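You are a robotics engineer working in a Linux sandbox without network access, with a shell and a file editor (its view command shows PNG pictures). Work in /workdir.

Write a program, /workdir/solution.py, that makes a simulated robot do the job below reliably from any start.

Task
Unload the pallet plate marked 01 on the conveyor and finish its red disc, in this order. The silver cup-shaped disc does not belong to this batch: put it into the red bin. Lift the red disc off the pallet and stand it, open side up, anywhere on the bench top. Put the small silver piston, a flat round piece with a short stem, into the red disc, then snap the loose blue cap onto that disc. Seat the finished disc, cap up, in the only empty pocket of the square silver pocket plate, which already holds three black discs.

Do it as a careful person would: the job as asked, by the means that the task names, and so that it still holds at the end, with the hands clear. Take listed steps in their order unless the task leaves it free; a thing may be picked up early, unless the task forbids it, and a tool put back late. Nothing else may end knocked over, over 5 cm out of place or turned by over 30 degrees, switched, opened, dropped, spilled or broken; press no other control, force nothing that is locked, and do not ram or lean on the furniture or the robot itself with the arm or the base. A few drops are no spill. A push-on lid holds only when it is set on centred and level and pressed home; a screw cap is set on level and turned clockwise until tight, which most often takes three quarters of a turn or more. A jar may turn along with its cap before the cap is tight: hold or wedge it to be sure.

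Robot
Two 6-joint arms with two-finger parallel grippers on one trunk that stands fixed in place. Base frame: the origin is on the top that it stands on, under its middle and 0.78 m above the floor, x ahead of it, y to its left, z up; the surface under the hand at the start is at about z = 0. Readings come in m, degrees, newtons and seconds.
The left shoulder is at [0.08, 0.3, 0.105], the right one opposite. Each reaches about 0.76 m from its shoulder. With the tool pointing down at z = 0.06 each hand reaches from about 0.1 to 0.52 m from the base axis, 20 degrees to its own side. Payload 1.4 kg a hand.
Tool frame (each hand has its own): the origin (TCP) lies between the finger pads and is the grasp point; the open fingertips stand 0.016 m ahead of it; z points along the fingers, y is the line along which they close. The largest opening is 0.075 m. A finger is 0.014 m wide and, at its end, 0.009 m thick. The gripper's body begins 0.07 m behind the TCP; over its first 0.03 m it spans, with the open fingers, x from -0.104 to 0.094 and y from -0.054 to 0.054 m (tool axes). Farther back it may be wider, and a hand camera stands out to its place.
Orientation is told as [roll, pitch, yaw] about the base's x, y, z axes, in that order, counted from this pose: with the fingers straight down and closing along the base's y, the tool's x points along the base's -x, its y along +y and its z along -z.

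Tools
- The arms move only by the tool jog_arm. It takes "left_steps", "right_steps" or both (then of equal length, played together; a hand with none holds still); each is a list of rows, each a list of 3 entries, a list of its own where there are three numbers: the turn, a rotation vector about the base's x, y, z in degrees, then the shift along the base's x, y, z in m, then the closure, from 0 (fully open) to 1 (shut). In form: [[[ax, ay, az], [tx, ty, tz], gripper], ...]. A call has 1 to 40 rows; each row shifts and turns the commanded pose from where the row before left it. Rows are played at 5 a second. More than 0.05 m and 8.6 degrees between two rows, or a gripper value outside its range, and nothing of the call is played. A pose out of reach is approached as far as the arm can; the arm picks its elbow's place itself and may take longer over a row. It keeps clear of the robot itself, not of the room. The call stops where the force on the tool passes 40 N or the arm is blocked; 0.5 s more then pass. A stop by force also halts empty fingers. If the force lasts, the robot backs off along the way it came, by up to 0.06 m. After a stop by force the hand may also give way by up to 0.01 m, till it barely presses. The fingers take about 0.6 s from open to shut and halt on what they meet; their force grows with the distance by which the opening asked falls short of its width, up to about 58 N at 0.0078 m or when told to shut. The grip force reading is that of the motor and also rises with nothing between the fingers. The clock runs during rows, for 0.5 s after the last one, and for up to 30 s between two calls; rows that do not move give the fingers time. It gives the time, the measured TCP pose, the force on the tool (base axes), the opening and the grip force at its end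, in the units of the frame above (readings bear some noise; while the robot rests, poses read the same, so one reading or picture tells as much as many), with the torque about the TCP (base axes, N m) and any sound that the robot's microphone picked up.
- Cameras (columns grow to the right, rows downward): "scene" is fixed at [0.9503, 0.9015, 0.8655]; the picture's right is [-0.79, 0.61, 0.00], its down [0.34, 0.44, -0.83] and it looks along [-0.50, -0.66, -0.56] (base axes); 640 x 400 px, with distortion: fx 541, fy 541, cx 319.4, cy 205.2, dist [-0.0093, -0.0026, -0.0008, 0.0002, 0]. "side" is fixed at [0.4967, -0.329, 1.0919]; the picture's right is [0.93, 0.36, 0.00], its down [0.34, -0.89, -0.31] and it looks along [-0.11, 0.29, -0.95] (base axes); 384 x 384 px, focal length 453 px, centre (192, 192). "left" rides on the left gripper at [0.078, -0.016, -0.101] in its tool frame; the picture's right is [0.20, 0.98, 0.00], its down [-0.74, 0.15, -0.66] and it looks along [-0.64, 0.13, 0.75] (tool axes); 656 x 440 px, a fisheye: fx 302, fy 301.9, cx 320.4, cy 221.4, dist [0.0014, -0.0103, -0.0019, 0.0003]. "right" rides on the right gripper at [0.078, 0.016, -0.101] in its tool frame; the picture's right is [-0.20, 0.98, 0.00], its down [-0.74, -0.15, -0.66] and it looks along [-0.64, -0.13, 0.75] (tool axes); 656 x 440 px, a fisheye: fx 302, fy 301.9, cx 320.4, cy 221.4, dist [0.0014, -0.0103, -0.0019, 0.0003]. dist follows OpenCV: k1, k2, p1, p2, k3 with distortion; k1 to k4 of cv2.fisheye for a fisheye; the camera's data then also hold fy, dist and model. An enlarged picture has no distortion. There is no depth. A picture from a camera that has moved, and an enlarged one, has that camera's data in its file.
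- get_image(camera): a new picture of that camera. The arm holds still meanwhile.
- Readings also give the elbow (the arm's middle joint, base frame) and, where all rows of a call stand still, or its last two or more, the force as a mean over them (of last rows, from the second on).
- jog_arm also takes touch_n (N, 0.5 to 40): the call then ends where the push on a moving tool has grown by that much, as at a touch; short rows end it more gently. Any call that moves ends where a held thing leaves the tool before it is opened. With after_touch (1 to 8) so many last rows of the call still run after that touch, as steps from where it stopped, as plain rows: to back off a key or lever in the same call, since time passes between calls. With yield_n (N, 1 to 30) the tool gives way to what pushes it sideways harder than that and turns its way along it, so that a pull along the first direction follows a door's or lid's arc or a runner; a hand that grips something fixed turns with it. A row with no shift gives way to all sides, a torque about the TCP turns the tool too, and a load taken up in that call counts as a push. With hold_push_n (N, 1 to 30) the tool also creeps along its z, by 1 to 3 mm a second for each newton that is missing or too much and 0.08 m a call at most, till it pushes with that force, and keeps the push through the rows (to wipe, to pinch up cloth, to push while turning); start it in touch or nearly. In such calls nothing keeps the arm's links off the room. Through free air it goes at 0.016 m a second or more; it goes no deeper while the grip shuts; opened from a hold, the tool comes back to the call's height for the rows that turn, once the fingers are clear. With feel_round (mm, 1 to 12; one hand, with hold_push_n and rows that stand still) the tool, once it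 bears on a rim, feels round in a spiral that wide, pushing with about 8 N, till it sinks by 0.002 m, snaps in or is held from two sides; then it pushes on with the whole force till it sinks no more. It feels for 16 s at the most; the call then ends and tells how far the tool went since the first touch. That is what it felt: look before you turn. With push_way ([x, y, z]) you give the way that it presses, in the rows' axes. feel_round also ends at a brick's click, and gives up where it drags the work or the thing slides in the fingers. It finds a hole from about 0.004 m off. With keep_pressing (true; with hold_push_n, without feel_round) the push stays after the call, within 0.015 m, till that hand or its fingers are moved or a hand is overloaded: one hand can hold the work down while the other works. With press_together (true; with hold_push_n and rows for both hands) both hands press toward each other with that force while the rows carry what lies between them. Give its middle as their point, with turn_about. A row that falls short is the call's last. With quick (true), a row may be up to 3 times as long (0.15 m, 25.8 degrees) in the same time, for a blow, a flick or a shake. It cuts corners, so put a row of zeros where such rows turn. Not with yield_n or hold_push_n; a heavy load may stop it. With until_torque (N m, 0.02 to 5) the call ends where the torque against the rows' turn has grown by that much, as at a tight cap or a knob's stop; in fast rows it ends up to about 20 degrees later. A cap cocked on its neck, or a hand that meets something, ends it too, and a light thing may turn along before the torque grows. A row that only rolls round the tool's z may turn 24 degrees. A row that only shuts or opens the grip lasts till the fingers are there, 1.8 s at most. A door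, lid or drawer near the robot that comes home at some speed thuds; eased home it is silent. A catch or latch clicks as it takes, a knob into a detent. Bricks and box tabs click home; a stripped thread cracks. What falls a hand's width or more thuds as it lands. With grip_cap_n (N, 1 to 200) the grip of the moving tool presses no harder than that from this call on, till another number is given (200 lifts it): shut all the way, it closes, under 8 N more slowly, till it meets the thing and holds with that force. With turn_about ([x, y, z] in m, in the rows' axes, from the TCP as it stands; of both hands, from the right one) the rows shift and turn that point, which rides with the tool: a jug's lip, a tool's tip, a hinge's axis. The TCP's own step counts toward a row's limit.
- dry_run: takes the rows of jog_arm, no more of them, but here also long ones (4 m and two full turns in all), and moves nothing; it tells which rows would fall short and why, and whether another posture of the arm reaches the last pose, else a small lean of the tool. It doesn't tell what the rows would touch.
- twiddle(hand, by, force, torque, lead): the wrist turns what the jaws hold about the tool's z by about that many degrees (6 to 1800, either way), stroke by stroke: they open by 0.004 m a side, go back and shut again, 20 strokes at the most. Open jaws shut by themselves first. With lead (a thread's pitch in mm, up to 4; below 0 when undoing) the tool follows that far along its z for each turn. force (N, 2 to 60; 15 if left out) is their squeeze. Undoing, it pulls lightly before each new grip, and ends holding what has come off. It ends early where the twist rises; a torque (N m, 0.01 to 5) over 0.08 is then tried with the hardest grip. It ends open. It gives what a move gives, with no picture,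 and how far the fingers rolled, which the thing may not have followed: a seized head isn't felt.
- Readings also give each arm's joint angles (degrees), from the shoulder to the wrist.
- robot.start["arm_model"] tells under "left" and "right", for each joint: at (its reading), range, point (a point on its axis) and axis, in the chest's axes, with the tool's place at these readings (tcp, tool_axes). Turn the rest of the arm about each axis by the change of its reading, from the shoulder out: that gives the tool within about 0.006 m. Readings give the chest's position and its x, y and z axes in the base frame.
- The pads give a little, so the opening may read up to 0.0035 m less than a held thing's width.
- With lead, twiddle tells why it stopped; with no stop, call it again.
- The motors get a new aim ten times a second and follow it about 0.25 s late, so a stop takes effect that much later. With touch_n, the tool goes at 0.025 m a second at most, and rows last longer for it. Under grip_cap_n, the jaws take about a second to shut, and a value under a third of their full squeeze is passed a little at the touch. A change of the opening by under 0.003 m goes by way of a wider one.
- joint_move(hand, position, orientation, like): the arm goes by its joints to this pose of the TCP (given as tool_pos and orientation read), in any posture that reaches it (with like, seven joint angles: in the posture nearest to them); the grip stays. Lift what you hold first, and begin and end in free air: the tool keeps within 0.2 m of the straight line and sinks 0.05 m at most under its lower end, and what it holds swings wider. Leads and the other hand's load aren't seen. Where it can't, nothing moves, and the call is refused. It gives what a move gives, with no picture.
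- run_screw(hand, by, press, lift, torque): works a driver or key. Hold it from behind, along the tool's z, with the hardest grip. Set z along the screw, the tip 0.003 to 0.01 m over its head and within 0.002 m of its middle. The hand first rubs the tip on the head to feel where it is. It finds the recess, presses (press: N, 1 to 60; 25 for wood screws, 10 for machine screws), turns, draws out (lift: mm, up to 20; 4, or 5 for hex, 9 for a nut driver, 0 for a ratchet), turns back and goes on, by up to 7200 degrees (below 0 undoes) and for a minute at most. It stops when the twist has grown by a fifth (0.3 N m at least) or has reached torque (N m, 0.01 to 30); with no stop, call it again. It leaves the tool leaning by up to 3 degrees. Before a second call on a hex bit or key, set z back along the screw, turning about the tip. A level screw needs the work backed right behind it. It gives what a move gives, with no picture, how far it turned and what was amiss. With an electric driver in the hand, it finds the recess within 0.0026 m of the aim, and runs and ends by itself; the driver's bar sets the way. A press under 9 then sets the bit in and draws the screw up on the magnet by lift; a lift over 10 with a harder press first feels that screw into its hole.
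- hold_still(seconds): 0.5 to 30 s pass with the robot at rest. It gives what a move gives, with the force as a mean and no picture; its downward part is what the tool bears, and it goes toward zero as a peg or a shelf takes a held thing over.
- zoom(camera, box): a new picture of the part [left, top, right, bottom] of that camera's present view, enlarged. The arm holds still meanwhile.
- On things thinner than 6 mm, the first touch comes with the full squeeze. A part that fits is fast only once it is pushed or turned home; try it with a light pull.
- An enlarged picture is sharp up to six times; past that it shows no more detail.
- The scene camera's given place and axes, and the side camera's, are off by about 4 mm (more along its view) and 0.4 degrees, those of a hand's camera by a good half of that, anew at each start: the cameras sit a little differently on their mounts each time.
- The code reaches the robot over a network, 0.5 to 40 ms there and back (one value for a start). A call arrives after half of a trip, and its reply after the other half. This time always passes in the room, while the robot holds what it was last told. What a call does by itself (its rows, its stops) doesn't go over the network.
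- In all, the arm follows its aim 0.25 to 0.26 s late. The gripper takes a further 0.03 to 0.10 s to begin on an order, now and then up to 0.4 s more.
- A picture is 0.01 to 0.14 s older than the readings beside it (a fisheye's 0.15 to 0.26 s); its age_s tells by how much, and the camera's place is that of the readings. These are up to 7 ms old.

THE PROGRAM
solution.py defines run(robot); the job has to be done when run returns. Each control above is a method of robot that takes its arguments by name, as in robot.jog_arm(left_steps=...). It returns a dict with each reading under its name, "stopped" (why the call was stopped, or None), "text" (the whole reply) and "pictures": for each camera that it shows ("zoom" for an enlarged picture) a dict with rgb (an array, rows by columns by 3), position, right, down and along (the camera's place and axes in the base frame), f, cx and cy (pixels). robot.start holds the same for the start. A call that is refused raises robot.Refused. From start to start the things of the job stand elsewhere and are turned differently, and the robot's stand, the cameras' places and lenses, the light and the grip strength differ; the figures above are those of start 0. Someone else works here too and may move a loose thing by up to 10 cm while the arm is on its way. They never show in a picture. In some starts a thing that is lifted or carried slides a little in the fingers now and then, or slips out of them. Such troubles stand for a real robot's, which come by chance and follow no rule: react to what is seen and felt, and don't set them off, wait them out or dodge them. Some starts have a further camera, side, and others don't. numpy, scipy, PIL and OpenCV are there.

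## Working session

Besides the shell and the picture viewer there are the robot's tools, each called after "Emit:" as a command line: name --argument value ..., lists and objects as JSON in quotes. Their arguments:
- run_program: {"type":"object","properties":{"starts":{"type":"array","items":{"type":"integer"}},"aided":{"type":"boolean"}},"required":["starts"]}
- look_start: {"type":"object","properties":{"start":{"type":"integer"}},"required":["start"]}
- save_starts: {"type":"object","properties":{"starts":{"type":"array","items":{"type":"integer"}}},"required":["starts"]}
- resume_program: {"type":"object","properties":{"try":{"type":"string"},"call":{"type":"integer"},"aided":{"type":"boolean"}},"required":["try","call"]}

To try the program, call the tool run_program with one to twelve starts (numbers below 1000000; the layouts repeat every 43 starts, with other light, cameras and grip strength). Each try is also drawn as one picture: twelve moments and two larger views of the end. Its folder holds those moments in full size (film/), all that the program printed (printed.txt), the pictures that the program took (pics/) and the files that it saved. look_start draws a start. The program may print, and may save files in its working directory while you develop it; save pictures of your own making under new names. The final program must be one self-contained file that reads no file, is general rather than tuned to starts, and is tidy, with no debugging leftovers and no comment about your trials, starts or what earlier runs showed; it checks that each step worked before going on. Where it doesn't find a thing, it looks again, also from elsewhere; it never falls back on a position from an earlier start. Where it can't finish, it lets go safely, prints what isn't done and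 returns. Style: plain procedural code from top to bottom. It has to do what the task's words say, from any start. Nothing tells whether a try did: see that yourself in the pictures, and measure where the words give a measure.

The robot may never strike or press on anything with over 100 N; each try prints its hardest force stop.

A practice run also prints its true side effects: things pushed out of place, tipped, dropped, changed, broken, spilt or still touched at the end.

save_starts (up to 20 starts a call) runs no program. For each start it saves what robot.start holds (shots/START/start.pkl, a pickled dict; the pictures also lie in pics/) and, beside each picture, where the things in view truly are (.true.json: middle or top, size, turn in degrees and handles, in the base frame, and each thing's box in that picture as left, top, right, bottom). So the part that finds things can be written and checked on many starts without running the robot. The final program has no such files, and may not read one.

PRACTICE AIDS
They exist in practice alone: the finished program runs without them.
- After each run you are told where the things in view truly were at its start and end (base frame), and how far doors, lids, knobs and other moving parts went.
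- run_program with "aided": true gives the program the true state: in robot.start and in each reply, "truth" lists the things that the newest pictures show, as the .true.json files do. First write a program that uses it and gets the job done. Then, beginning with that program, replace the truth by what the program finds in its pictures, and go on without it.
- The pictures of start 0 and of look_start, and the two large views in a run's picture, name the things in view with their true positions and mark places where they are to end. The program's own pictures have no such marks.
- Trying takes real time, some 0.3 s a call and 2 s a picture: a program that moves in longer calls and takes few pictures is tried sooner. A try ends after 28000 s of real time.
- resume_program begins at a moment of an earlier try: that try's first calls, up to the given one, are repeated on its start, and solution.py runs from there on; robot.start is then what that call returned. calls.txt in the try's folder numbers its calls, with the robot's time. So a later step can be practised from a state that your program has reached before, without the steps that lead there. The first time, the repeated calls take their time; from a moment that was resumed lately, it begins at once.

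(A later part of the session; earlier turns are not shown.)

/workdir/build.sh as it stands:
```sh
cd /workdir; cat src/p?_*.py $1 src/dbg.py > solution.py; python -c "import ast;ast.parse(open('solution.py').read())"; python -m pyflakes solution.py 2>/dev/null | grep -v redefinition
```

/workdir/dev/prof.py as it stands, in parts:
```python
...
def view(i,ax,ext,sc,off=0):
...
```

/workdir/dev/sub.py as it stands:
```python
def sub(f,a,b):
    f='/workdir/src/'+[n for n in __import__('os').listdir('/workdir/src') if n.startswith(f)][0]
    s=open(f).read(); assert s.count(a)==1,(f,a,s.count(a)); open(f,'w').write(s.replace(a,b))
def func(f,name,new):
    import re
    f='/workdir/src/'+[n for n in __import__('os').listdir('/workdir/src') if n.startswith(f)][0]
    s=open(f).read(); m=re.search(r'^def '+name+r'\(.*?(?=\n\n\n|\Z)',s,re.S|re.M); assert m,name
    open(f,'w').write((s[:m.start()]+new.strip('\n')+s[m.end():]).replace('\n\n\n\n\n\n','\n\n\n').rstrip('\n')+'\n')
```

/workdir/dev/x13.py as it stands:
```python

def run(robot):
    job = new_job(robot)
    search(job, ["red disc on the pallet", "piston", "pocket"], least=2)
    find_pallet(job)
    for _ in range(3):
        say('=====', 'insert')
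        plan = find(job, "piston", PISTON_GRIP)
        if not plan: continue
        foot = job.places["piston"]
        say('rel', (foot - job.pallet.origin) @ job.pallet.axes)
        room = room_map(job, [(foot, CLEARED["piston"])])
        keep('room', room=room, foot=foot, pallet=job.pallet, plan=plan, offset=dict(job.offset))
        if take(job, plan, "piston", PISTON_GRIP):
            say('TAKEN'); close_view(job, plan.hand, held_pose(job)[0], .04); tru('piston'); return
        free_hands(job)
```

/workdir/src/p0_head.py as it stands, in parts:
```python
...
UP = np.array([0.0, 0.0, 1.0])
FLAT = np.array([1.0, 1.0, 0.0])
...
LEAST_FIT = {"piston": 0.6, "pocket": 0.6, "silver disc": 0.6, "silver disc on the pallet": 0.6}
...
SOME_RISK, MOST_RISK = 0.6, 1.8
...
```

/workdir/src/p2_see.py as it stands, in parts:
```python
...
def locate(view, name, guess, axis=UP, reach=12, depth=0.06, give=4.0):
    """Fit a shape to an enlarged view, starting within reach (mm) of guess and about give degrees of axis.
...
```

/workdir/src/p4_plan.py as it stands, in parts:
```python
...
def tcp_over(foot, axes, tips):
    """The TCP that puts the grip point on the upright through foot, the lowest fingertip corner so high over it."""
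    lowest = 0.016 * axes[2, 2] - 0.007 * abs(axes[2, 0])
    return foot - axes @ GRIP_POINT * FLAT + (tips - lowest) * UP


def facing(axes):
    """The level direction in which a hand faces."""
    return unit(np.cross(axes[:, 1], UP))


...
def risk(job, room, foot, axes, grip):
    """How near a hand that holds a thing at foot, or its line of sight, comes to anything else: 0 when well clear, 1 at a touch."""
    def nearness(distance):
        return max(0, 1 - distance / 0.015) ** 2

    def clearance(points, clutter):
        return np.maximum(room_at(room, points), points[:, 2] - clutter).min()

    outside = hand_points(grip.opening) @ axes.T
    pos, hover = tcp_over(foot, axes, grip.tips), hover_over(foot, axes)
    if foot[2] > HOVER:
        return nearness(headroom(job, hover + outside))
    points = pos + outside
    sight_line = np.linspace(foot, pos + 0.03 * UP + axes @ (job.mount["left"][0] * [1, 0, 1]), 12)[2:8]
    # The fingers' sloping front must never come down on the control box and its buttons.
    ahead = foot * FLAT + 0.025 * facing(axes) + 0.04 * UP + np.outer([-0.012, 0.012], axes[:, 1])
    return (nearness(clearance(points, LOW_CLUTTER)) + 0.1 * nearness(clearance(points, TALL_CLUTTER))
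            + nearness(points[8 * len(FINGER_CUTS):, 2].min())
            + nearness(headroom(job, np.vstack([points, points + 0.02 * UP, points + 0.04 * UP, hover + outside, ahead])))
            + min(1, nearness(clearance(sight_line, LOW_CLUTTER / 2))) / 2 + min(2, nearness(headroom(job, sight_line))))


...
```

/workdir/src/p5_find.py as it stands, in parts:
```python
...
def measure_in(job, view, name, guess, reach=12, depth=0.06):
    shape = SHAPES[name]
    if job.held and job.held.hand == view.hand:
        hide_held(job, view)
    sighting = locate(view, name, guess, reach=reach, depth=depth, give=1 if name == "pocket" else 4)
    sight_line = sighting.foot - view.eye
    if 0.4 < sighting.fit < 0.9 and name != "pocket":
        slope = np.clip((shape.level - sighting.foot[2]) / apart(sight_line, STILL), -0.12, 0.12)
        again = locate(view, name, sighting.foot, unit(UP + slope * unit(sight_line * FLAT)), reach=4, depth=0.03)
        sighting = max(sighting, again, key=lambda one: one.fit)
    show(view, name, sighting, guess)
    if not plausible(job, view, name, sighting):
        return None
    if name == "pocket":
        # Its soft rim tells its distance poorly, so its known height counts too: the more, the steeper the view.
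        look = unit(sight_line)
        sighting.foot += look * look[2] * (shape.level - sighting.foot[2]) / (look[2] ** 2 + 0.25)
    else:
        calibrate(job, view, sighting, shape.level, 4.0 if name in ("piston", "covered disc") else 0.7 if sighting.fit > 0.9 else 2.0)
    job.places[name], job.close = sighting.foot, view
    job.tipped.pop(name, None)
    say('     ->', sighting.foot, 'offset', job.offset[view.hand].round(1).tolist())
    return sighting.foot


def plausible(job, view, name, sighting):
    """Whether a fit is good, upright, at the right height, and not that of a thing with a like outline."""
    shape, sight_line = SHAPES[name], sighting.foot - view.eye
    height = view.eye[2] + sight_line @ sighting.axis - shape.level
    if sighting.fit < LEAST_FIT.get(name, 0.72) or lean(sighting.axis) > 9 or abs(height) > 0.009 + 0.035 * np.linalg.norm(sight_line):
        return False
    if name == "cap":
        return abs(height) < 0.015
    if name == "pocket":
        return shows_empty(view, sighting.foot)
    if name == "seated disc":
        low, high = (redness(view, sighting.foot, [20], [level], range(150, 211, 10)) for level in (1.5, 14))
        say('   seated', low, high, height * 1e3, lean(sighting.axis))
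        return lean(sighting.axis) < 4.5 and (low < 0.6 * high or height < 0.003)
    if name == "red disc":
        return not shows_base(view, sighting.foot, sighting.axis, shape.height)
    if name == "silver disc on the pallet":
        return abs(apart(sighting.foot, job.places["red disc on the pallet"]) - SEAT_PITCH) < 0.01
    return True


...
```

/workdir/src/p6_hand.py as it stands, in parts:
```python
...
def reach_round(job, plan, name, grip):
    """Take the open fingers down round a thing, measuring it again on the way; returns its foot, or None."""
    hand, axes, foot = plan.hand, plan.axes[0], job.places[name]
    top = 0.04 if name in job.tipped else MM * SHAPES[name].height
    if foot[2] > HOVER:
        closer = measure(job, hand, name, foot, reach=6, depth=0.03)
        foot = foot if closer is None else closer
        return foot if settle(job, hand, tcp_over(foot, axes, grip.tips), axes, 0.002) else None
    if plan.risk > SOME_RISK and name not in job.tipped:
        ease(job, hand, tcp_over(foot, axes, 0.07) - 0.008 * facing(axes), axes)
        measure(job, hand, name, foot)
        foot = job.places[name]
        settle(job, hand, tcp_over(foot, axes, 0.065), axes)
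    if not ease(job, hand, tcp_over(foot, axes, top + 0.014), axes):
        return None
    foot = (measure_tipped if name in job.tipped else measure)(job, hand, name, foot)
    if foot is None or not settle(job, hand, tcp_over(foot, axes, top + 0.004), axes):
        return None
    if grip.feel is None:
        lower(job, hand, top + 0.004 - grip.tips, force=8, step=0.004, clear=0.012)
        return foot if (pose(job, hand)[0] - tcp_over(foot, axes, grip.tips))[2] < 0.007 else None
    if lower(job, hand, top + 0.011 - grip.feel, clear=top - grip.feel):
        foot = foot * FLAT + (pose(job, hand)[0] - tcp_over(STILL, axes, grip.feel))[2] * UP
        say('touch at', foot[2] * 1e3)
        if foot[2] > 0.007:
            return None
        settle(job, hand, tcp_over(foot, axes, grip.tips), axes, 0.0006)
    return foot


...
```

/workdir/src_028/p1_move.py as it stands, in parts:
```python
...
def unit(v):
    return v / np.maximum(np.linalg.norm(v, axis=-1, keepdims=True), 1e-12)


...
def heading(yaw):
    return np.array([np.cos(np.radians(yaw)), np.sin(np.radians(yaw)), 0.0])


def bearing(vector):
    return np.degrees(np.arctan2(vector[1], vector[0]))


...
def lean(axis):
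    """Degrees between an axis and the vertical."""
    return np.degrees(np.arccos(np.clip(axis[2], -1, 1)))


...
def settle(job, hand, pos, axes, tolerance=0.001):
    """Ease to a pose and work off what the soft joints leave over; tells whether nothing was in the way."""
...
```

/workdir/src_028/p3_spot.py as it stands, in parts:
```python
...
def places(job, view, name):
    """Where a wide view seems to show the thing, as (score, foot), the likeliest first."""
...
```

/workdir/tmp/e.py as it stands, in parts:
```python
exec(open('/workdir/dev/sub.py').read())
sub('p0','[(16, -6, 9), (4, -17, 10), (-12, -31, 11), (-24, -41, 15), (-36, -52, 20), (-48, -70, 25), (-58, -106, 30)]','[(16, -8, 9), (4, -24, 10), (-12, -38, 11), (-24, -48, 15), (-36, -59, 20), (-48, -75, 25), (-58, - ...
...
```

View /workdir/tmp/a.png

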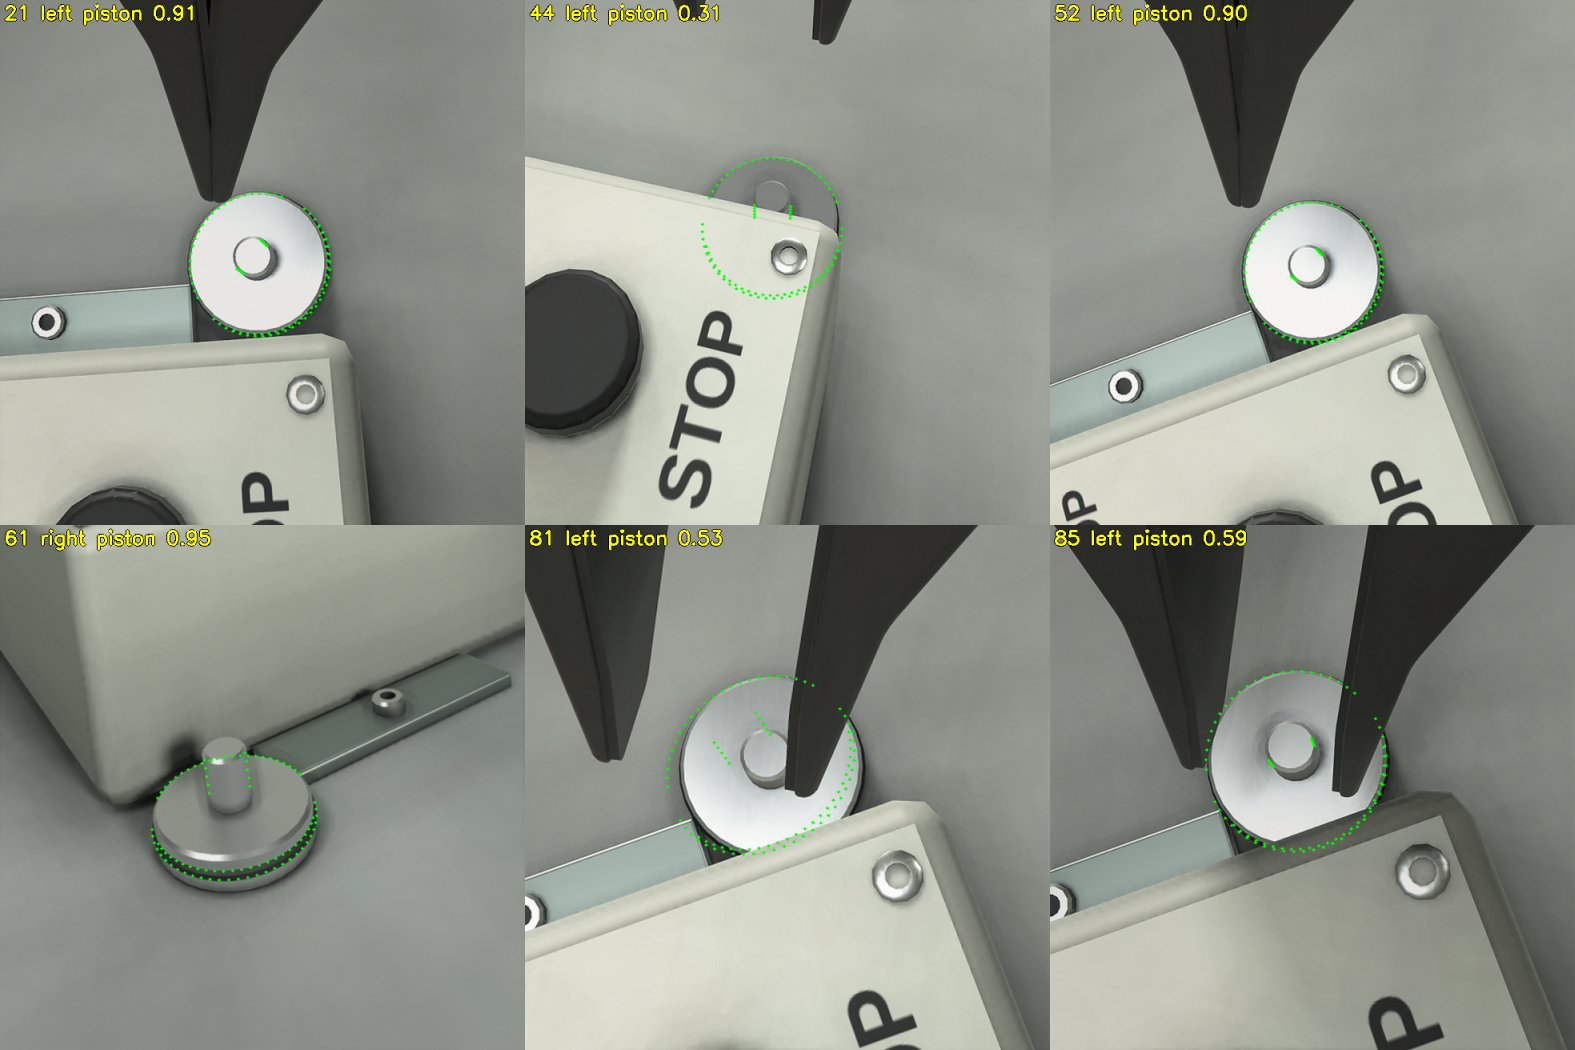

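```bash
cd /workdir; python - <<'E'
exec(open('/workdir/dev/sub.py').read())
sub('p4','''    # The fingers' sloping front must never come down on the control box and its buttons.
    ahead = foot * FLAT + 0.025 * facing(axes) + 0.04 * UP + np.outer([-0.012, 0.012], axes[:, 1])
''','''    # Only the fingers' flat backs may pass close by the control box and its buttons.
    ahead = foot * FLAT + 0.04 * UP + [0.03 * heading(bearing(facing(axes)) + turn) for turn in range(-75, 76, 30)]
''')
sub('p5','''    if sighting.fit < LEAST_FIT.get(name, 0.72) or lean(sighting.axis) > 9 or abs(height) > 0.009 + 0.035 * np.linalg.norm(sight_line):
        return False
''','''    if (sighting.fit < LEAST_FIT.get(name, 0.72) or lean(sighting.axis) > (14 if name == "piston" else 9)
            or abs(height) > 0.009 + 0.035 * np.linalg.norm(sight_line)):
        return False
''')
sub('p5','''    sighting = locate(view, name, guess, reach=reach, depth=depth, give=1 if name == "pocket" else 4)
''','''    overhead = name == "piston" and lean(unit(view.eye - guess)) < 20
    sighting = locate(view, name, guess, reach=reach, depth=depth, give=1 if name == "pocket" or overhead else 4)
''')
sub('p6','''    foot = (measure_tipped if name in job.tipped else measure)(job, hand, name, foot)
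    if foot is None or not settle(job, hand, tcp_over(foot, axes, top + 0.004), axes):
        return None
''','''    seen = (measure_tipped if name in job.tipped else measure)(job, hand, name, foot)
    foot = job.places[name]
    if seen is None and plan.risk < MOST_RISK or not settle(job, hand, tcp_over(foot, axes, top + 0.004), axes):
        return None
''')
E
sh build.sh; python dev/t12.py 036_start3 036_start31 036_start46 036_start74 | grep -v "^ *[0-9-]* [0-9]"; sed -i 's/^            say(.TAKEN.).*/            say("TAKEN"); close_view(job, plan.hand, held_pose(job)[0], .04); tru("piston"); say("down", put_down(job, ["pocket"])); tru("piston"); return/' dev/x13.py; tail -4 dev/x13.py;  sh build.sh dev/x13.py
```

```text
036_start3
    -135 -120 -105  -90  -75  -60  -45  -30  -15    0   15   30   45   60   75   90  105  120
plan left -20 [-75] 3.83 3.62 
036_start31
    -135 -120 -105  -90  -75  -60  -45  -30  -15    0   15   30   45   60   75   90  105  120
plan left 0 [-105] 1.22 1.13 
036_start46
    -135 -120 -105  -90  -75  -60  -45  -30  -15    0   15   30   45   60   75   90  105  120
plan left -25 [-90] 3.49 3.25 
036_start74
    -135 -120 -105  -90  -75  -60  -45  -30  -15    0   15   30   45   60   75   90  105  120
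plan left 5 [-90] 1.48 1.42 
        keep('room', room=room, foot=foot, pallet=job.pallet, plan=plan, offset=dict(job.offset))
        if take(job, plan, "piston", PISTON_GRIP):
            say("TAKEN"); close_view(job, plan.hand, held_pose(job)[0], .04); tru("piston"); say("down", put_down(job, ["pocket"])); tru("piston"); return
        free_hands(job)
```

Emit:
run_program --starts '[3,31,46,74]' --aided true

```text
start 3: the program ran to its end; ended at 92 s after 58 calls; force stops 0; side effects: none; picture: runs/038_start3/film.png
truly, at the start (base frame, m): disc middle [0.564, -0.165, 0.161], turned 0.0 degrees; rejects bin middle [0.567, -0.34, 0.025], turned 0.0 degrees; disc middle [0.564, -0.039, 0.161], turned 0.0 degrees; work bench top [0.225, 0.25, 0.0], turned 0.0 degrees; piston middle [0.414, 0.201, 0.008], turned 81.0 degrees; silver plate second pocket top [0.544, -0.027, 0.008], turned 0.0 degrees; conveyor start button middle [0.432, 0.288, 0.06], slid to -0.0 (shut 0.0, open 0.004); belt speed dial middle [0.441, 0.335, 0.064], turned to 0.0 degrees (shut -45.0, open 45.0); conveyor stop button middle [0.432, 0.249, 0.06], slid to -0.0 (shut 0.0, open 0.004); emergency stop middle [0.49, 0.249, 0.081], slid to 0.0 (shut 0.0, open 0.008); destination switch middle [0.443, 0.403, 0.064], turned to -45.0 degrees (shut -45.0, open 45.0); cap middle [0.447, -0.22, 0.004], turned 0.0 degrees; main switch middle [0.496, 0.403, 0.064], turned to 90.0 degrees (shut 0.0, open 90.0); disc tray middle [0.265, 0.4, 0.008], turned 0.0 degrees; pallet gate middle [0.471, 0.5, 0.135], slid to 0.0 (shut 0.0, open 0.024); disc middle [0.544, -0.093, 0.019], turned 0.0 degrees
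truly, at the end (base frame, m): disc middle [0.564, -0.165, 0.161], turned 0.0 degrees; rejects bin middle [0.567, -0.34, 0.025], turned 0.0 degrees; disc middle [0.564, -0.039, 0.161], turned 0.0 degrees; work bench top [0.225, 0.25, 0.0], turned 0.0 degrees; piston middle [0.233, 0.034, 0.008], turned 50.0 degrees; silver plate second pocket top [0.544, -0.027, 0.008], turned 0.0 degrees; conveyor stop button middle [0.432, 0.249, 0.06], slid to -0.0 (shut 0.0, open 0.004); cap middle [0.447, -0.22, 0.004], turned 0.0 degrees; conveyor start button middle [0.432, 0.288, 0.06], slid to -0.0 (shut 0.0, open 0.004); emergency stop middle [0.49, 0.249, 0.081], slid to 0.0 (shut 0.0, open 0.008); disc middle [0.544, -0.093, 0.019], turned 0.0 degrees; pocket plate middle [0.577, -0.06, 0.008], turned 0.0 degrees; belt speed dial middle [0.441, 0.335, 0.064], turned to 0.0 degrees (shut -45.0, open 45.0); disc tray middle [0.265, 0.4, 0.008], turned 0.0 degrees; pallet plate middle [0.595, -0.102, 0.13], turned 0.0 degrees; cap middle [0.61, -0.027, 0.031], turned 0.0 degrees
truly, parts that move: conveyor start button slides from 0 (shut) to 4 (open) mm: -0 at the start, -0 to -0 on the way, -0 at the end; belt speed dial turns from -45 (shut) to 45 (open) degrees: 0 at the start, 0 to 0 on the way, 0 at the end; conveyor stop button slides from 0 (shut) to 4 (open) mm: -0 at the start, -0 to -0 on the way, -0 at the end; emergency stop slides from 0 (shut) to 8 (open) mm: 0 at the start, 0 to 0 on the way, 0 at the end; destination switch turns from -45 (shut) to 45 (open) degrees: -45 at the start, -45 to -45 on the way, -45 at the end; main switch turns from 0 (shut) to 90 (open) degrees: 90 at the start, 90 to 90 on the way, 90 at the end; pallet gate slides from 0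 (shut) to 24 (open) mm: 0 at the start, 0 to 0 on the way, 0 at the end; measure button slides from 0 (shut) to 4 (open) mm: -0 at the start, -0 to -0 on the way, -0 at the end

start 31: the program ran to its end; ended at 123 s after 75 calls; force stops 0; side effects: none; picture: runs/038_start31/film.png
truly, at the start (base frame, m): disc middle [0.564, -0.065, 0.161], turned 0.0 degrees; rejects bin middle [0.359, -0.246, 0.025], turned 118.0 degrees; disc middle [0.564, 0.061, 0.161], turned 0.0 degrees; work bench top [0.225, 0.35, 0.0], turned 0.0 degrees; piston middle [0.392, 0.299, 0.008], turned -96.0 degrees; silver plate second pocket top [0.347, 0.205, 0.008], turned 0.0 degrees; conveyor stop button middle [0.432, 0.349, 0.06], slid to -0.0 (shut 0.0, open 0.004); emergency stop middle [0.49, 0.349, 0.081], slid to 0.0 (shut 0.0, open 0.008); conveyor start button middle [0.432, 0.388, 0.06], slid to -0.0 (shut 0.0, open 0.004); cap middle [0.413, 0.205, 0.031], turned 0.0 degrees; disc middle [0.413, 0.205, 0.019], turned 0.0 degrees; belt speed dial middle [0.441, 0.435, 0.064], turned to 0.0 degrees (shut -45.0, open 45.0); pocket plate middle [0.38, 0.172, 0.008], turned 0.0 degrees; disc middle [0.413, 0.139, 0.019], turned 0.0 degrees; disc middle [0.347, 0.139, 0.019], turned 0.0 degrees; destination switch middle [0.443, 0.503, 0.064], turned to -45.0 degrees (shut -45.0, open 45.0)
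truly, at the end (base frame, m): disc middle [0.564, -0.065, 0.161], turned 0.0 degrees; rejects bin middle [0.359, -0.246, 0.025], turned 118.0 degrees; disc middle [0.564, 0.061, 0.161], turned 0.0 degrees; work bench top [0.225, 0.35, 0.0], turned 0.0 degrees; piston middle [0.161, 0.074, 0.008], turned -110.0 degrees; silver plate second pocket top [0.347, 0.205, 0.008], turned 0.0 degrees; cap middle [0.25, 0.012, 0.004], turned 0.0 degrees; disc middle [0.347, 0.139, 0.019], turned 0.0 degrees; pocket plate middle [0.38, 0.172, 0.008], turned 0.0 degrees; disc middle [0.413, 0.139, 0.019], turned 0.0 degrees; cap middle [0.413, 0.205, 0.031], turned 0.0 degrees; disc middle [0.413, 0.205, 0.019], turned 0.0 degrees; conveyor stop button middle [0.432, 0.349, 0.06], slid to -0.0 (shut 0.0, open 0.004); parts scale middle [0.588, -0.4, 0.009], turned 0.0 degrees; conveyor start button middle [0.432, 0.388, 0.06], slid to -0.0 (shut 0.0, open 0.004); emergency stop middle [0.49, 0.349, 0.081], slid to 0.0 (shut 0.0, open 0.008)
truly, parts that move: conveyor stop button slides from 0 (shut) to 4 (open) mm: -0 at the start, -0 to -0 on the way, -0 at the end; emergency stop slides from 0 (shut) to 8 (open) mm: 0 at the start, 0 to 0 on the way, 0 at the end; conveyor start button slides from 0 (shut) to 4 (open) mm: -0 at the start, -0 to -0 on the way, -0 at the end; belt speed dial turns from -45 (shut) to 45 (open) degrees: 0 at the start, 0 to 0 on the way, 0 at the end; destination switch turns from -45 (shut) to 45 (open) degrees: -45 at the start, -45 to -45 on the way, -45 at the end

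start 46: the program ran to its end; ended at 72 s after 44 calls; force stops 0; side effects: none; picture: runs/038_start46/film.png
truly, at the start (base frame, m): disc middle [0.564, -0.165, 0.161], turned 0.0 degrees; rejects bin middle [0.567, -0.34, 0.025], turned 0.0 degrees; disc middle [0.564, -0.039, 0.161], turned 0.0 degrees; work bench top [0.225, 0.25, 0.0], turned 0.0 degrees; piston middle [0.414, 0.201, 0.008], turned 81.0 degrees; silver plate second pocket top [0.544, -0.027, 0.008], turned 0.0 degrees; conveyor start button middle [0.432, 0.288, 0.06], slid to -0.0 (shut 0.0, open 0.004); belt speed dial middle [0.441, 0.335, 0.064], turned to 0.0 degrees (shut -45.0, open 45.0); conveyor stop button middle [0.432, 0.249, 0.06], slid to -0.0 (shut 0.0, open 0.004); emergency stop middle [0.49, 0.249, 0.081], slid to 0.0 (shut 0.0, open 0.008); destination switch middle [0.443, 0.403, 0.064], turned to -45.0 degrees (shut -45.0, open 45.0); cap middle [0.447, -0.22, 0.004], turned 0.0 degrees; main switch middle [0.496, 0.403, 0.064], turned to 90.0 degrees (shut 0.0, open 90.0); disc tray middle [0.265, 0.4, 0.008], turned 0.0 degrees; pallet gate middle [0.471, 0.5, 0.135], slid to 0.0 (shut 0.0, open 0.024); disc middle [0.544, -0.093, 0.019], turned 0.0 degrees
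truly, at the end (base frame, m): disc middle [0.564, -0.165, 0.161], turned 0.0 degrees; rejects bin middle [0.567, -0.34, 0.025], turned 0.0 degrees; disc middle [0.564, -0.039, 0.161], turned 0.0 degrees; work bench top [0.225, 0.25, 0.0], turned 0.0 degrees; piston middle [0.19, 0.08, 0.008], turned 82.0 degrees; silver plate second pocket top [0.544, -0.027, 0.008], turned 0.0 degrees; conveyor stop button middle [0.432, 0.249, 0.06], slid to -0.0 (shut 0.0, open 0.004); conveyor start button middle [0.432, 0.288, 0.06], slid to -0.0 (shut 0.0, open 0.004); disc tray middle [0.265, 0.4, 0.008], turned 0.0 degrees; emergency stop middle [0.49, 0.249, 0.081], slid to 0.0 (shut 0.0, open 0.008); cap middle [0.447, -0.22, 0.004], turned 0.0 degrees; belt speed dial middle [0.441, 0.335, 0.064], turned to 0.0 degrees (shut -45.0, open 45.0); disc middle [0.544, -0.093, 0.019], turned 0.0 degrees; parts scale middle [0.588, -0.5, 0.009], turned 0.0 degrees; destination switch middle [0.443, 0.403, 0.064], turned to -45.0 degrees (shut -45.0, open 45.0); pocket plate middle [0.577, -0.06, 0.008], turned 0.0 degrees
truly, parts that move: conveyor start button slides from 0 (shut) to 4 (open) mm: -0 at the start, -0 to -0 on the way, -0 at the end; belt speed dial turns from -45 (shut) to 45 (open) degrees: 0 at the start, 0 to 0 on the way, 0 at the end; conveyor stop button slides from 0 (shut) to 4 (open) mm: -0 at the start, -0 to -0 on the way, -0 at the end; emergency stop slides from 0 (shut) to 8 (open) mm: 0 at the start, 0 to 0 on the way, 0 at the end; destination switch turns from -45 (shut) to 45 (open) degrees: -45 at the start, -45 to -45 on the way, -45 at the end; main switch turns from 0 (shut) to 90 (open) degrees: 90 at the start, 90 to 90 on the way,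 90 at the end; pallet gate slides from 0 (shut) to 24 (open) mm: 0 at the start, 0 to 0 on the way, 0 at the end; measure button slides from 0 (shut) to 4 (open) mm: -0 at the start, -0 to -0 on the way, -0 at the end

start 74: the program ran to its end; ended at 104 s after 68 calls; force stops 0; side effects: none; picture: runs/038_start74/film.png
truly, at the start (base frame, m): disc middle [0.564, -0.065, 0.161], turned 0.0 degrees; rejects bin middle [0.359, -0.246, 0.025], turned 118.0 degrees; disc middle [0.564, 0.061, 0.161], turned 0.0 degrees; work bench top [0.225, 0.35, 0.0], turned 0.0 degrees; piston middle [0.392, 0.299, 0.008], turned -96.0 degrees; silver plate second pocket top [0.347, 0.205, 0.008], turned 0.0 degrees; conveyor stop button middle [0.432, 0.349, 0.06], slid to -0.0 (shut 0.0, open 0.004); emergency stop middle [0.49, 0.349, 0.081], slid to 0.0 (shut 0.0, open 0.008); conveyor start button middle [0.432, 0.388, 0.06], slid to -0.0 (shut 0.0, open 0.004); cap middle [0.413, 0.205, 0.031], turned 0.0 degrees; disc middle [0.413, 0.205, 0.019], turned 0.0 degrees; belt speed dial middle [0.441, 0.435, 0.064], turned to 0.0 degrees (shut -45.0, open 45.0); pocket plate middle [0.38, 0.172, 0.008], turned 0.0 degrees; disc middle [0.413, 0.139, 0.019], turned 0.0 degrees; disc middle [0.347, 0.139, 0.019], turned 0.0 degrees; destination switch middle [0.443, 0.503, 0.064], turned to -45.0 degrees (shut -45.0, open 45.0)
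truly, at the end (base frame, m): disc middle [0.564, -0.065, 0.161], turned 0.0 degrees; rejects bin middle [0.359, -0.246, 0.025], turned 118.0 degrees; disc middle [0.564, 0.061, 0.161], turned 0.0 degrees; work bench top [0.225, 0.35, 0.0], turned 0.0 degrees; piston middle [0.351, 0.023, 0.008], turned -34.0 degrees; silver plate second pocket top [0.347, 0.205, 0.008], turned 0.0 degrees; cap middle [0.25, 0.012, 0.004], turned 0.0 degrees; disc middle [0.347, 0.139, 0.019], turned 0.0 degrees; disc middle [0.413, 0.139, 0.019], turned 0.0 degrees; pocket plate middle [0.38, 0.172, 0.008], turned 0.0 degrees; cap middle [0.413, 0.205, 0.031], turned 0.0 degrees; disc middle [0.413, 0.205, 0.019], turned 0.0 degrees; pallet plate middle [0.595, -0.002, 0.13], turned 0.0 degrees; conveyor stop button middle [0.432, 0.349, 0.06], slid to -0.0 (shut 0.0, open 0.004); emergency stop middle [0.49, 0.349, 0.081], slid to 0.0 (shut 0.0, open 0.008); conveyor start button middle [0.432, 0.388, 0.06], slid to -0.0 (shut 0.0, open 0.004)
truly, parts that move: conveyor stop button slides from 0 (shut) to 4 (open) mm: -0 at the start, -0 to -0 on the way, -0 at the end; emergency stop slides from 0 (shut) to 8 (open) mm: 0 at the start, 0 to 0 on the way, 0 at the end; conveyor start button slides from 0 (shut) to 4 (open) mm: -0 at the start, -0 to -0 on the way, -0 at the end; belt speed dial turns from -45 (shut) to 45 (open) degrees: 0 at the start, 0 to 0 on the way, 0 at the end; destination switch turns from -45 (shut) to 45 (open) degrees: -45 at the start, -45 to -45 on the way, -45 at the end
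```

```bash
cd /workdir; for s in 3 46 31 74; do echo "--- $s"; sed -n '/=====/,$p' runs/038_start$s/out.txt | cut -c1-130 | grep -v -e '->'; done
```

```text
--- 3
16 ===== insert
18 plan left -25 [-90] 2.194 1.954 
20 confirm left piston [417.8, 199.0, -0.1] []
21    fit l piston 0.0 [415.1, 203.4, 6.1] ax [0.0, 0.0] d [-2.7, 4.3, 6.2] err [1, 2, 6] 0
23 confirm left piston None [(0.59, [418.0, 196.0, 0.0]), (0.51, [553.0, 182.0, 0.0]), (0.5, [70.0, -219.0, 0.0])]
24    fit l piston 0.864 [416.4, 195.3, -0.6] ax [1.7, -0.7] d [-1.3, -0.6, -0.6] err [2, -6, -1] 0
26 plan left -15 [-75] 2.257 2.077 
28 confirm left piston [417.4, 195.0, -0.2] [(0.72, [418.0, 202.0, 0.0])]
29    fit l piston 0.693 [416.7, 203.3, 2.3] ax [6.3, -3.4] d [-1.1, 1.0, 2.3] err [3, 2, 2] 0
30 plan left -15 [-75] 4.257 4.077 
30 rel [-141.4, 307.5, 0.1]
33    fit l piston 0.388 [420.7, 203.1, 5.4] ax [1.3, -0.0] d [0.5, 0.8, 5.4] err [7, 2, 5] 0
39    fit l piston 0.397 [419.9, 204.1, 4.9] ax [-1.4, -0.0] d [-0.3, 1.8, 4.8] err [6, 3, 5] 0
41       # stopped in row 19 (left hand): the force on the tool changed by as much as was asked; the commanded pose now lies on th
41 touch at -0.183
45 gripped piston 0.007 [-3.5, 0.0, 25.2]
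47 TAKEN
48    TRUE [('piston', [0.412, 0.202, 0.083], 1)]
48 spot [240.0, 32.0, 0.0]
50 spot [240.0, 32.0, 0.0]
52    fit l held piston 1.0 [238.0, 29.7, 77.5] ax [0.6, -1.0] d [-0.3, 0.0, -2.8] err [6, -1, 3] 0
54       # stopped in row 14 (left hand): the force on the tool changed by as much as was asked; the commanded pose now lies on th
54 set down [240.6, 32.8, 3.2]
57    fit l piston 0.963 [238.9, 31.3, 2.0] ax [-1.2, -2.9] d [-1.1, -0.7, 2.0] err [6, -3, 2] 0
58 down True
58    TRUE [('piston', [0.233, 0.034, 0.008], 0)]
58 real 157.835 cpu 20.497
--- 46
16 ===== insert
18 plan left -25 [-90] 2.538 2.298 
20 confirm left piston [414.4, 199.6, 0.1] []
21    fit l piston 0.918 [415.7, 202.2, 5.0] ax [4.0, -0.0] d [1.3, 2.6, 4.9] err [2, 1, 5] 0
22 plan left -20 [-105] 4.563 4.353 
22 rel [-139.7, 307.9, 0.3]
25    fit l piston 0.486 [422.9, 198.1, -5.0] ax [-0.2, 0.0] d [2.4, -2.1, -5.3] err [9, -3, -5] 0
28    fit l piston 0.31 [423.6, 196.5, -1.3] ax [0.1, -0.0] d [3.1, -3.7, -1.6] err [10, -5, -1] 0
31 gripped piston 0.006 [-4.2, -0.0, 17.7]
33 TAKEN
34    TRUE [('piston', [0.411, 0.201, 0.094], 1)]
34 spot [272.0, 28.0, 0.0]
36 spot [196.0, 76.0, 0.0]
38    fit l held piston 1.0 [196.5, 76.7, 85.6] ax [0.5, -0.8] d [0.7, 2.2, -1.7] err [5, -3, 3] 1
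40       # stopped in row 15 (left hand): the force on the tool changed by as much as was asked; the commanded pose now lies on th
40 set down [195.4, 78.0, 2.2]
43    fit l piston 0.908 [193.6, 77.0, 1.1] ax [-0.2, -5.5] d [-2.4, 1.0, 1.1] err [4, -3, 1] 0
44 down True
44    TRUE [('piston', [0.19, 0.08, 0.008], 0)]
44 real 125.593 cpu 14.162
--- 31
17 ===== insert
18 plan left 5 [-105] 1.007 0.947 
20 confirm left piston [393.5, 310.0, -0.5] []
21    fit l piston 0.739 [395.1, 305.3, -4.4] ax [-0.3, -1.1] d [1.6, -4.7, -3.9] err [3, 6, -4] 0
22 plan left 50 [15] 1.96 1.75 
22 rel [-179.9, 296.8, -1.0]
25    fit l piston 0.864 [397.8, 309.0, 1.9] ax [0.6, -0.3] d [4.9, 4.2, 2.9] err [6, 10, 2] 0
29       # stopped in row 4 (left hand): the force on the tool changed by as much as was asked; the commanded pose now lies on the
29 BUMP piston
31 ===== insert
32 plan left 5 [-105] 1.178 1.118 
34 confirm left piston [395.4, 309.2, 0.2] []
35    fit l piston 0.466 [394.0, 315.8, 25.8] ax [-10.2, -9.7] d [-1.4, 6.6, 25.6] err [2, 17, 26] 0
37 confirm left piston None [(0.63, [392.0, 312.0, 0.0]), (0.59, [554.0, -20.0, 0.0]), (0.58, [560.0, 309.0, 0.0])]
38    fit l piston 0.568 [389.6, 309.7, 5.2] ax [2.7, 1.8] d [-2.2, -1.9, 5.2] err [-2, 11, 5] 0
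39    fit l piston 0.295 [578.5, -25.0, -15.4] ax [2.2, 0.2] d [25.0, -4.9, -15.4] err [186, -324, -15] 0
40 confirm right piston None [(0.51, [503.0, -318.0, 0.0])]
41    fit r piston 0.182 [458.2, -324.4, 31.8] ax [-0.3, -0.6] d [-45.1, -6.2, 31.8] err [66, -623, 32] 0
43 confirm left piston None [(0.66, [386.0, 307.0, 0.0]), (0.65, [550.0, -18.0, 0.0]), (0.55, [311.0, 654.0, 0.0])]
44    fit l piston 0.807 [388.5, 308.3, -0.7] ax [2.0, -0.7] d [2.2, 1.2, -0.7] err [-3, 9, -1] 0
47 plan left 30 [0] 1.093 1.003 
49 confirm left piston [389.0, 308.3, -0.4] [(0.71, [395.0, 306.0, 0.0])]
50    fit l piston 0.841 [393.0, 307.9, 1.0] ax [1.7, -0.8] d [-2.1, 1.4, 1.0] err [1, 9, 1] 0
51 plan left -15 [-90] 1.629 1.449 
51 rel [-180.1, 300.0, 0.2]
54    fit l piston 0.932 [391.7, 309.5, 2.4] ax [0.1, -3.7] d [-0.9, 1.5, 2.1] err [0, 11, 2] 0
57    fit l piston 0.959 [393.7, 306.5, 0.8] ax [-0.2, -2.3] d [1.1, -0.8, 0.4] err [2, 7, 1] 0
60       # stopped in row 14 (left hand): the force on the tool changed by as much as was asked; the commanded pose now lies on th
60 touch at 2.9
62 gripped piston 0.006 [-3.5, -0.0, 23.7]
64 TAKEN
65    TRUE [('piston', [0.395, 0.301, 0.085], 1)]
65 spot [160.0, 84.0, 0.0]
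67 spot [164.0, 80.0, 0.0]
69    fit l held piston 1.0 [164.7, 78.3, 75.6] ax [0.6, -0.7] d [0.5, -0.4, -5.3] err [5, 7, 3] 1
71       # stopped in row 15 (left hand): the force on the tool changed by as much as was asked; the commanded pose now lies on th
71 set down [165.0, 80.0, 2.1]
74    fit l piston 0.963 [165.4, 81.5, 2.1] ax [-0.6, -5.4] d [1.4, 1.5, 2.1] err [4, 8, 2] 0
75 down True
75    TRUE [('piston', [0.161, 0.074, 0.008], 0)]
75 real 214.093 cpu 26.219
--- 74
16 ===== insert
17 plan left 5 [-105] 0.995 0.935 
19 confirm left piston [387.1, 307.6, 0.8] [(0.57, [392.0, 308.0, 0.0])]
20    fit l piston 0.705 [391.9, 306.8, -4.3] ax [-0.4, 1.4] d [-0.5, -1.6, -4.3] err [0, 8, -4] 0
21 plan left 40 [15] 2.012 1.862 
21 rel [-177.7, 299.6, -0.9]
24    fit l piston 0.83 [390.1, 306.0, 0.2] ax [1.3, -0.2] d [0.9, -0.9, 1.1] err [-2, 7, 0] 0
31    fit l piston 0.875 [391.0, 304.5, 0.5] ax [0.8, -0.2] d [1.1, -1.6, 0.5] err [-1, 5, 1] 0
32       # stopped in row 3 (left hand): the force on the tool changed by as much as was asked; the commanded pose now lies on the
32 BUMP piston
34 ===== insert
35 plan left 35 [-15] 1.139 1.019 
37 confirm left piston [390.7, 304.5, 0.1] [(0.72, [392.0, 304.0, 0.0])]
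38    fit l piston 0.83 [387.4, 305.5, 1.6] ax [2.0, -0.9] d [-4.5, 1.4, 1.6] err [-5, 6, 2] 0
39 plan left 5 [-105] 1.445 1.385 
39 rel [-180.5, 298.8, 0.5]
42    fit l piston 0.705 [387.9, 308.1, -1.4] ax [-0.6, 0.8] d [1.5, 2.1, -1.8] err [-4, 9, -1] 0
49    fit l piston 0.667 [388.3, 307.7, 1.8] ax [-0.5, -0.3] d [1.4, -1.0, 2.1] err [-4, 9, 2] 0
51       # stopped in row 17 (left hand): the force on the tool changed by as much as was asked; the commanded pose now lies on th
51 touch at 0.328
53 gripped piston 0.006 [1.4, -0.0, 23.6]
55 TAKEN
56    TRUE [('piston', [0.389, 0.298, 0.091], 1)]
56 spot [344.0, 12.0, 0.0]
58 spot [352.0, 32.0, 0.0]
60    fit l held piston 0.982 [349.8, 33.7, 82.0] ax [1.8, -0.8] d [-0.9, 0.4, 2.4] err [0, 11, 5] 1
62       # stopped in row 11 (left hand): the force on the tool changed by as much as was asked; the commanded pose now lies on th
63       # stopped in row 6 (left hand): the force on the tool changed by as much as was asked; the commanded pose now lies on the
64       # stopped in row 6 (left hand): the force on the tool changed by as much as was asked; the commanded pose now lies on the
64 set down [352.2, 33.1, 4.2]
67    fit l piston 0.932 [351.4, 34.2, 4.4] ax [1.3, -2.0] d [-0.6, 2.2, 4.4] err [0, 11, 4] 0
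68 down True
68    TRUE [('piston', [0.351, 0.023, 0.008], 0)]
68 real 172.664 cpu 19.779
```

```bash
cd /workdir; cat dev/refit.py; python - <<'E'
exec(open('/workdir/dev/sub.py').read())
sub('p4','[0.03 * heading(bearing(facing(axes)) + turn)','[0.042 * heading(bearing(facing(axes)) + turn)')
E
sh build.sh; cat dev/off.py | head -60
```

```text
# refit stored fits: cases(globpattern,label) -> (tag, view, guess, entry)
exec(open('/workdir/dev/off.py').read())
def cases(pat,label):
    for run in sorted(glob.glob('/workdir/runs/'+pat+'*')):
        if not os.path.exists(run+'/log.pkl'): continue
        L,EX=pickle.load(open(run+'/log.pkl','rb'))
        files=[f for f in sorted(glob.glob(run+'/pics/*.png')) if not os.path.basename(f).startswith('000_')]
        idx={}; i=0
        for n,(name,k,r) in enumerate(L):
            if name in('get_image','zoom'): idx[n]=files[i]; i+=1
        held={c:e['label'] for c,t,e in EX if t=='fit' and e['label'].startswith('held')}
        for c,t,e in EX:
            if t!='fit' or e['label']!=label or c not in idx: continue
            p=list(L[c][2]['pictures'].values())[0]; rgb=cv2.imread(idx[c])[:,:,::-1].copy()
            up=e['up']; a,b=across(up); R=np.array([a,b,up])
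            if np.linalg.det(R)<0: R[1]*=-1
            v=SimpleNamespace(hand=L[c][1]['camera'],rgb=rgb,focal=np.array([p['f'],p.get('fy',p['f'])]),centre=np.array([p['cx'],p['cy']]),fisheye=None,axes=R,eye=-R@e['foot'])
            v.usable=np.unpackbits(e['usable'])[:rgb.shape[0]*rgb.shape[1]].reshape(rgb.shape[:2]).copy()
            v.held=held.get(c); v.truth=L[c][2].get('truth'); v.read=p
            yield run.split('/')[-1]+':%d'%c,v,v.eye+R@e['guess'],e
import pickle,glob,json,os,time,sys
for _f in sorted(glob.glob('/workdir/src/p*.py')): exec(compile(open(_f).read(),_f,'exec'))
def say(*a): pass
def keep(*a,**k): pass
def truth(s):
    T={}
    for f in glob.glob(f'/workdir/shots/{s%43}/pics/*.true.json'):
        for t in json.load(open(f))['things']:
            p=np.array(t.get('centre',t.get('top'))); n=t['name']
            if n=='piston': T['piston']=p*FLAT
            if 'second pocket' in n: T['pocket']=p; T['cap']=p*FLAT+[-.097,-.193,0]
            if n=='rejects bin': T['bin']=p*FLAT; T['binyaw']=t['yaw']
            if n=='disc' and p[2]>.1: T.setdefault('d',[]).append(p*FLAT+.149*UP)
    d=sorted(T.pop('d'),key=lambda p:p[1]); T['silver']=d[0]; T['red']=d[-1]
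    return T
def load(run):
    """yields (call, job-with-readings, hand, picture)"""
    L=pickle.load(open(run+'/log.pkl','rb')); L,EX=L if isinstance(L,tuple) else (L,[]); files=sorted(glob.glob(run+'/pics/*.png')); st=dict(L[0][2]); st['pictures']=dict(st['pictures'])
    if 'arm_model' not in st: st=pickle.load(open(f"/workdir/shots/{int(run.split('start')[1])%43}/start.pkl",'rb'))
    else:
        for c in HANDS: st['pictures'][c]=dict(st['pictures'][c],rgb=cv2.imread(run+f'/pics/000_{c}.png')[:,:,::-1])
    job=new_job(SimpleNamespace(start=st)); files=[f for f in files if not os.path.basename(f).startswith('000_')]; out=[]; i=0
    for n,(name,k,r) in enumerate(L):
        if n==0: continue
        job.readings.update({a:b for a,b in r.items() if a.startswith(('left','right'))})
        if name in('get_image','zoom'):
            f=files[i]; i+=1
            if k['camera'] in HANDS:
                pic=dict(list(r['pictures'].values())[0],rgb=cv2.imread(f)[:,:,::-1].copy())
                v=make_view(job,k['camera'],pic); v.call=n; v.file=f; v.truth=r.get('truth'); out.append(v)
    return job,out,L,EX
def wide(v):
    v.slopes=slopes_of(v.rgb,1.1); v.bare=bare_bench(v); return v
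def tile(ims,cols,out,sc=1):
    ims=[cv2.resize(i,None,fx=sc,fy=sc,interpolation=cv2.INTER_AREA) if sc!=1 else i for i in ims]
    H=max(i.shape[0] for i in ims);W=max(i.shape[1] for i in ims)
    ims=[cv2.copyMakeBorder(i,0,H-i.shape[0],0,W-i.shape[1],0) for i in ims]
    while len(ims)%cols: ims.append(np.zeros_like(ims[0]))
    cv2.imwrite('/workdir/tmp/'+out,np.vstack([np.hstack(ims[i:i+cols]) for i in range(0,len(ims),cols)]))
def mm(v): return np.round(np.asarray(v)*1e3).astype(int).tolist()
def wide(v):
    v.slopes=slopes_of(v.rgb,1.1); v.bare=bare_bench(v); v.colour=channels(v.rgb,1.0); v.colour-=np.median(v.colour[(v.bare if v.bare.any() else v.usable)>0],0); return v
def show(*a,**k): pass
def tru(*a): pass
```

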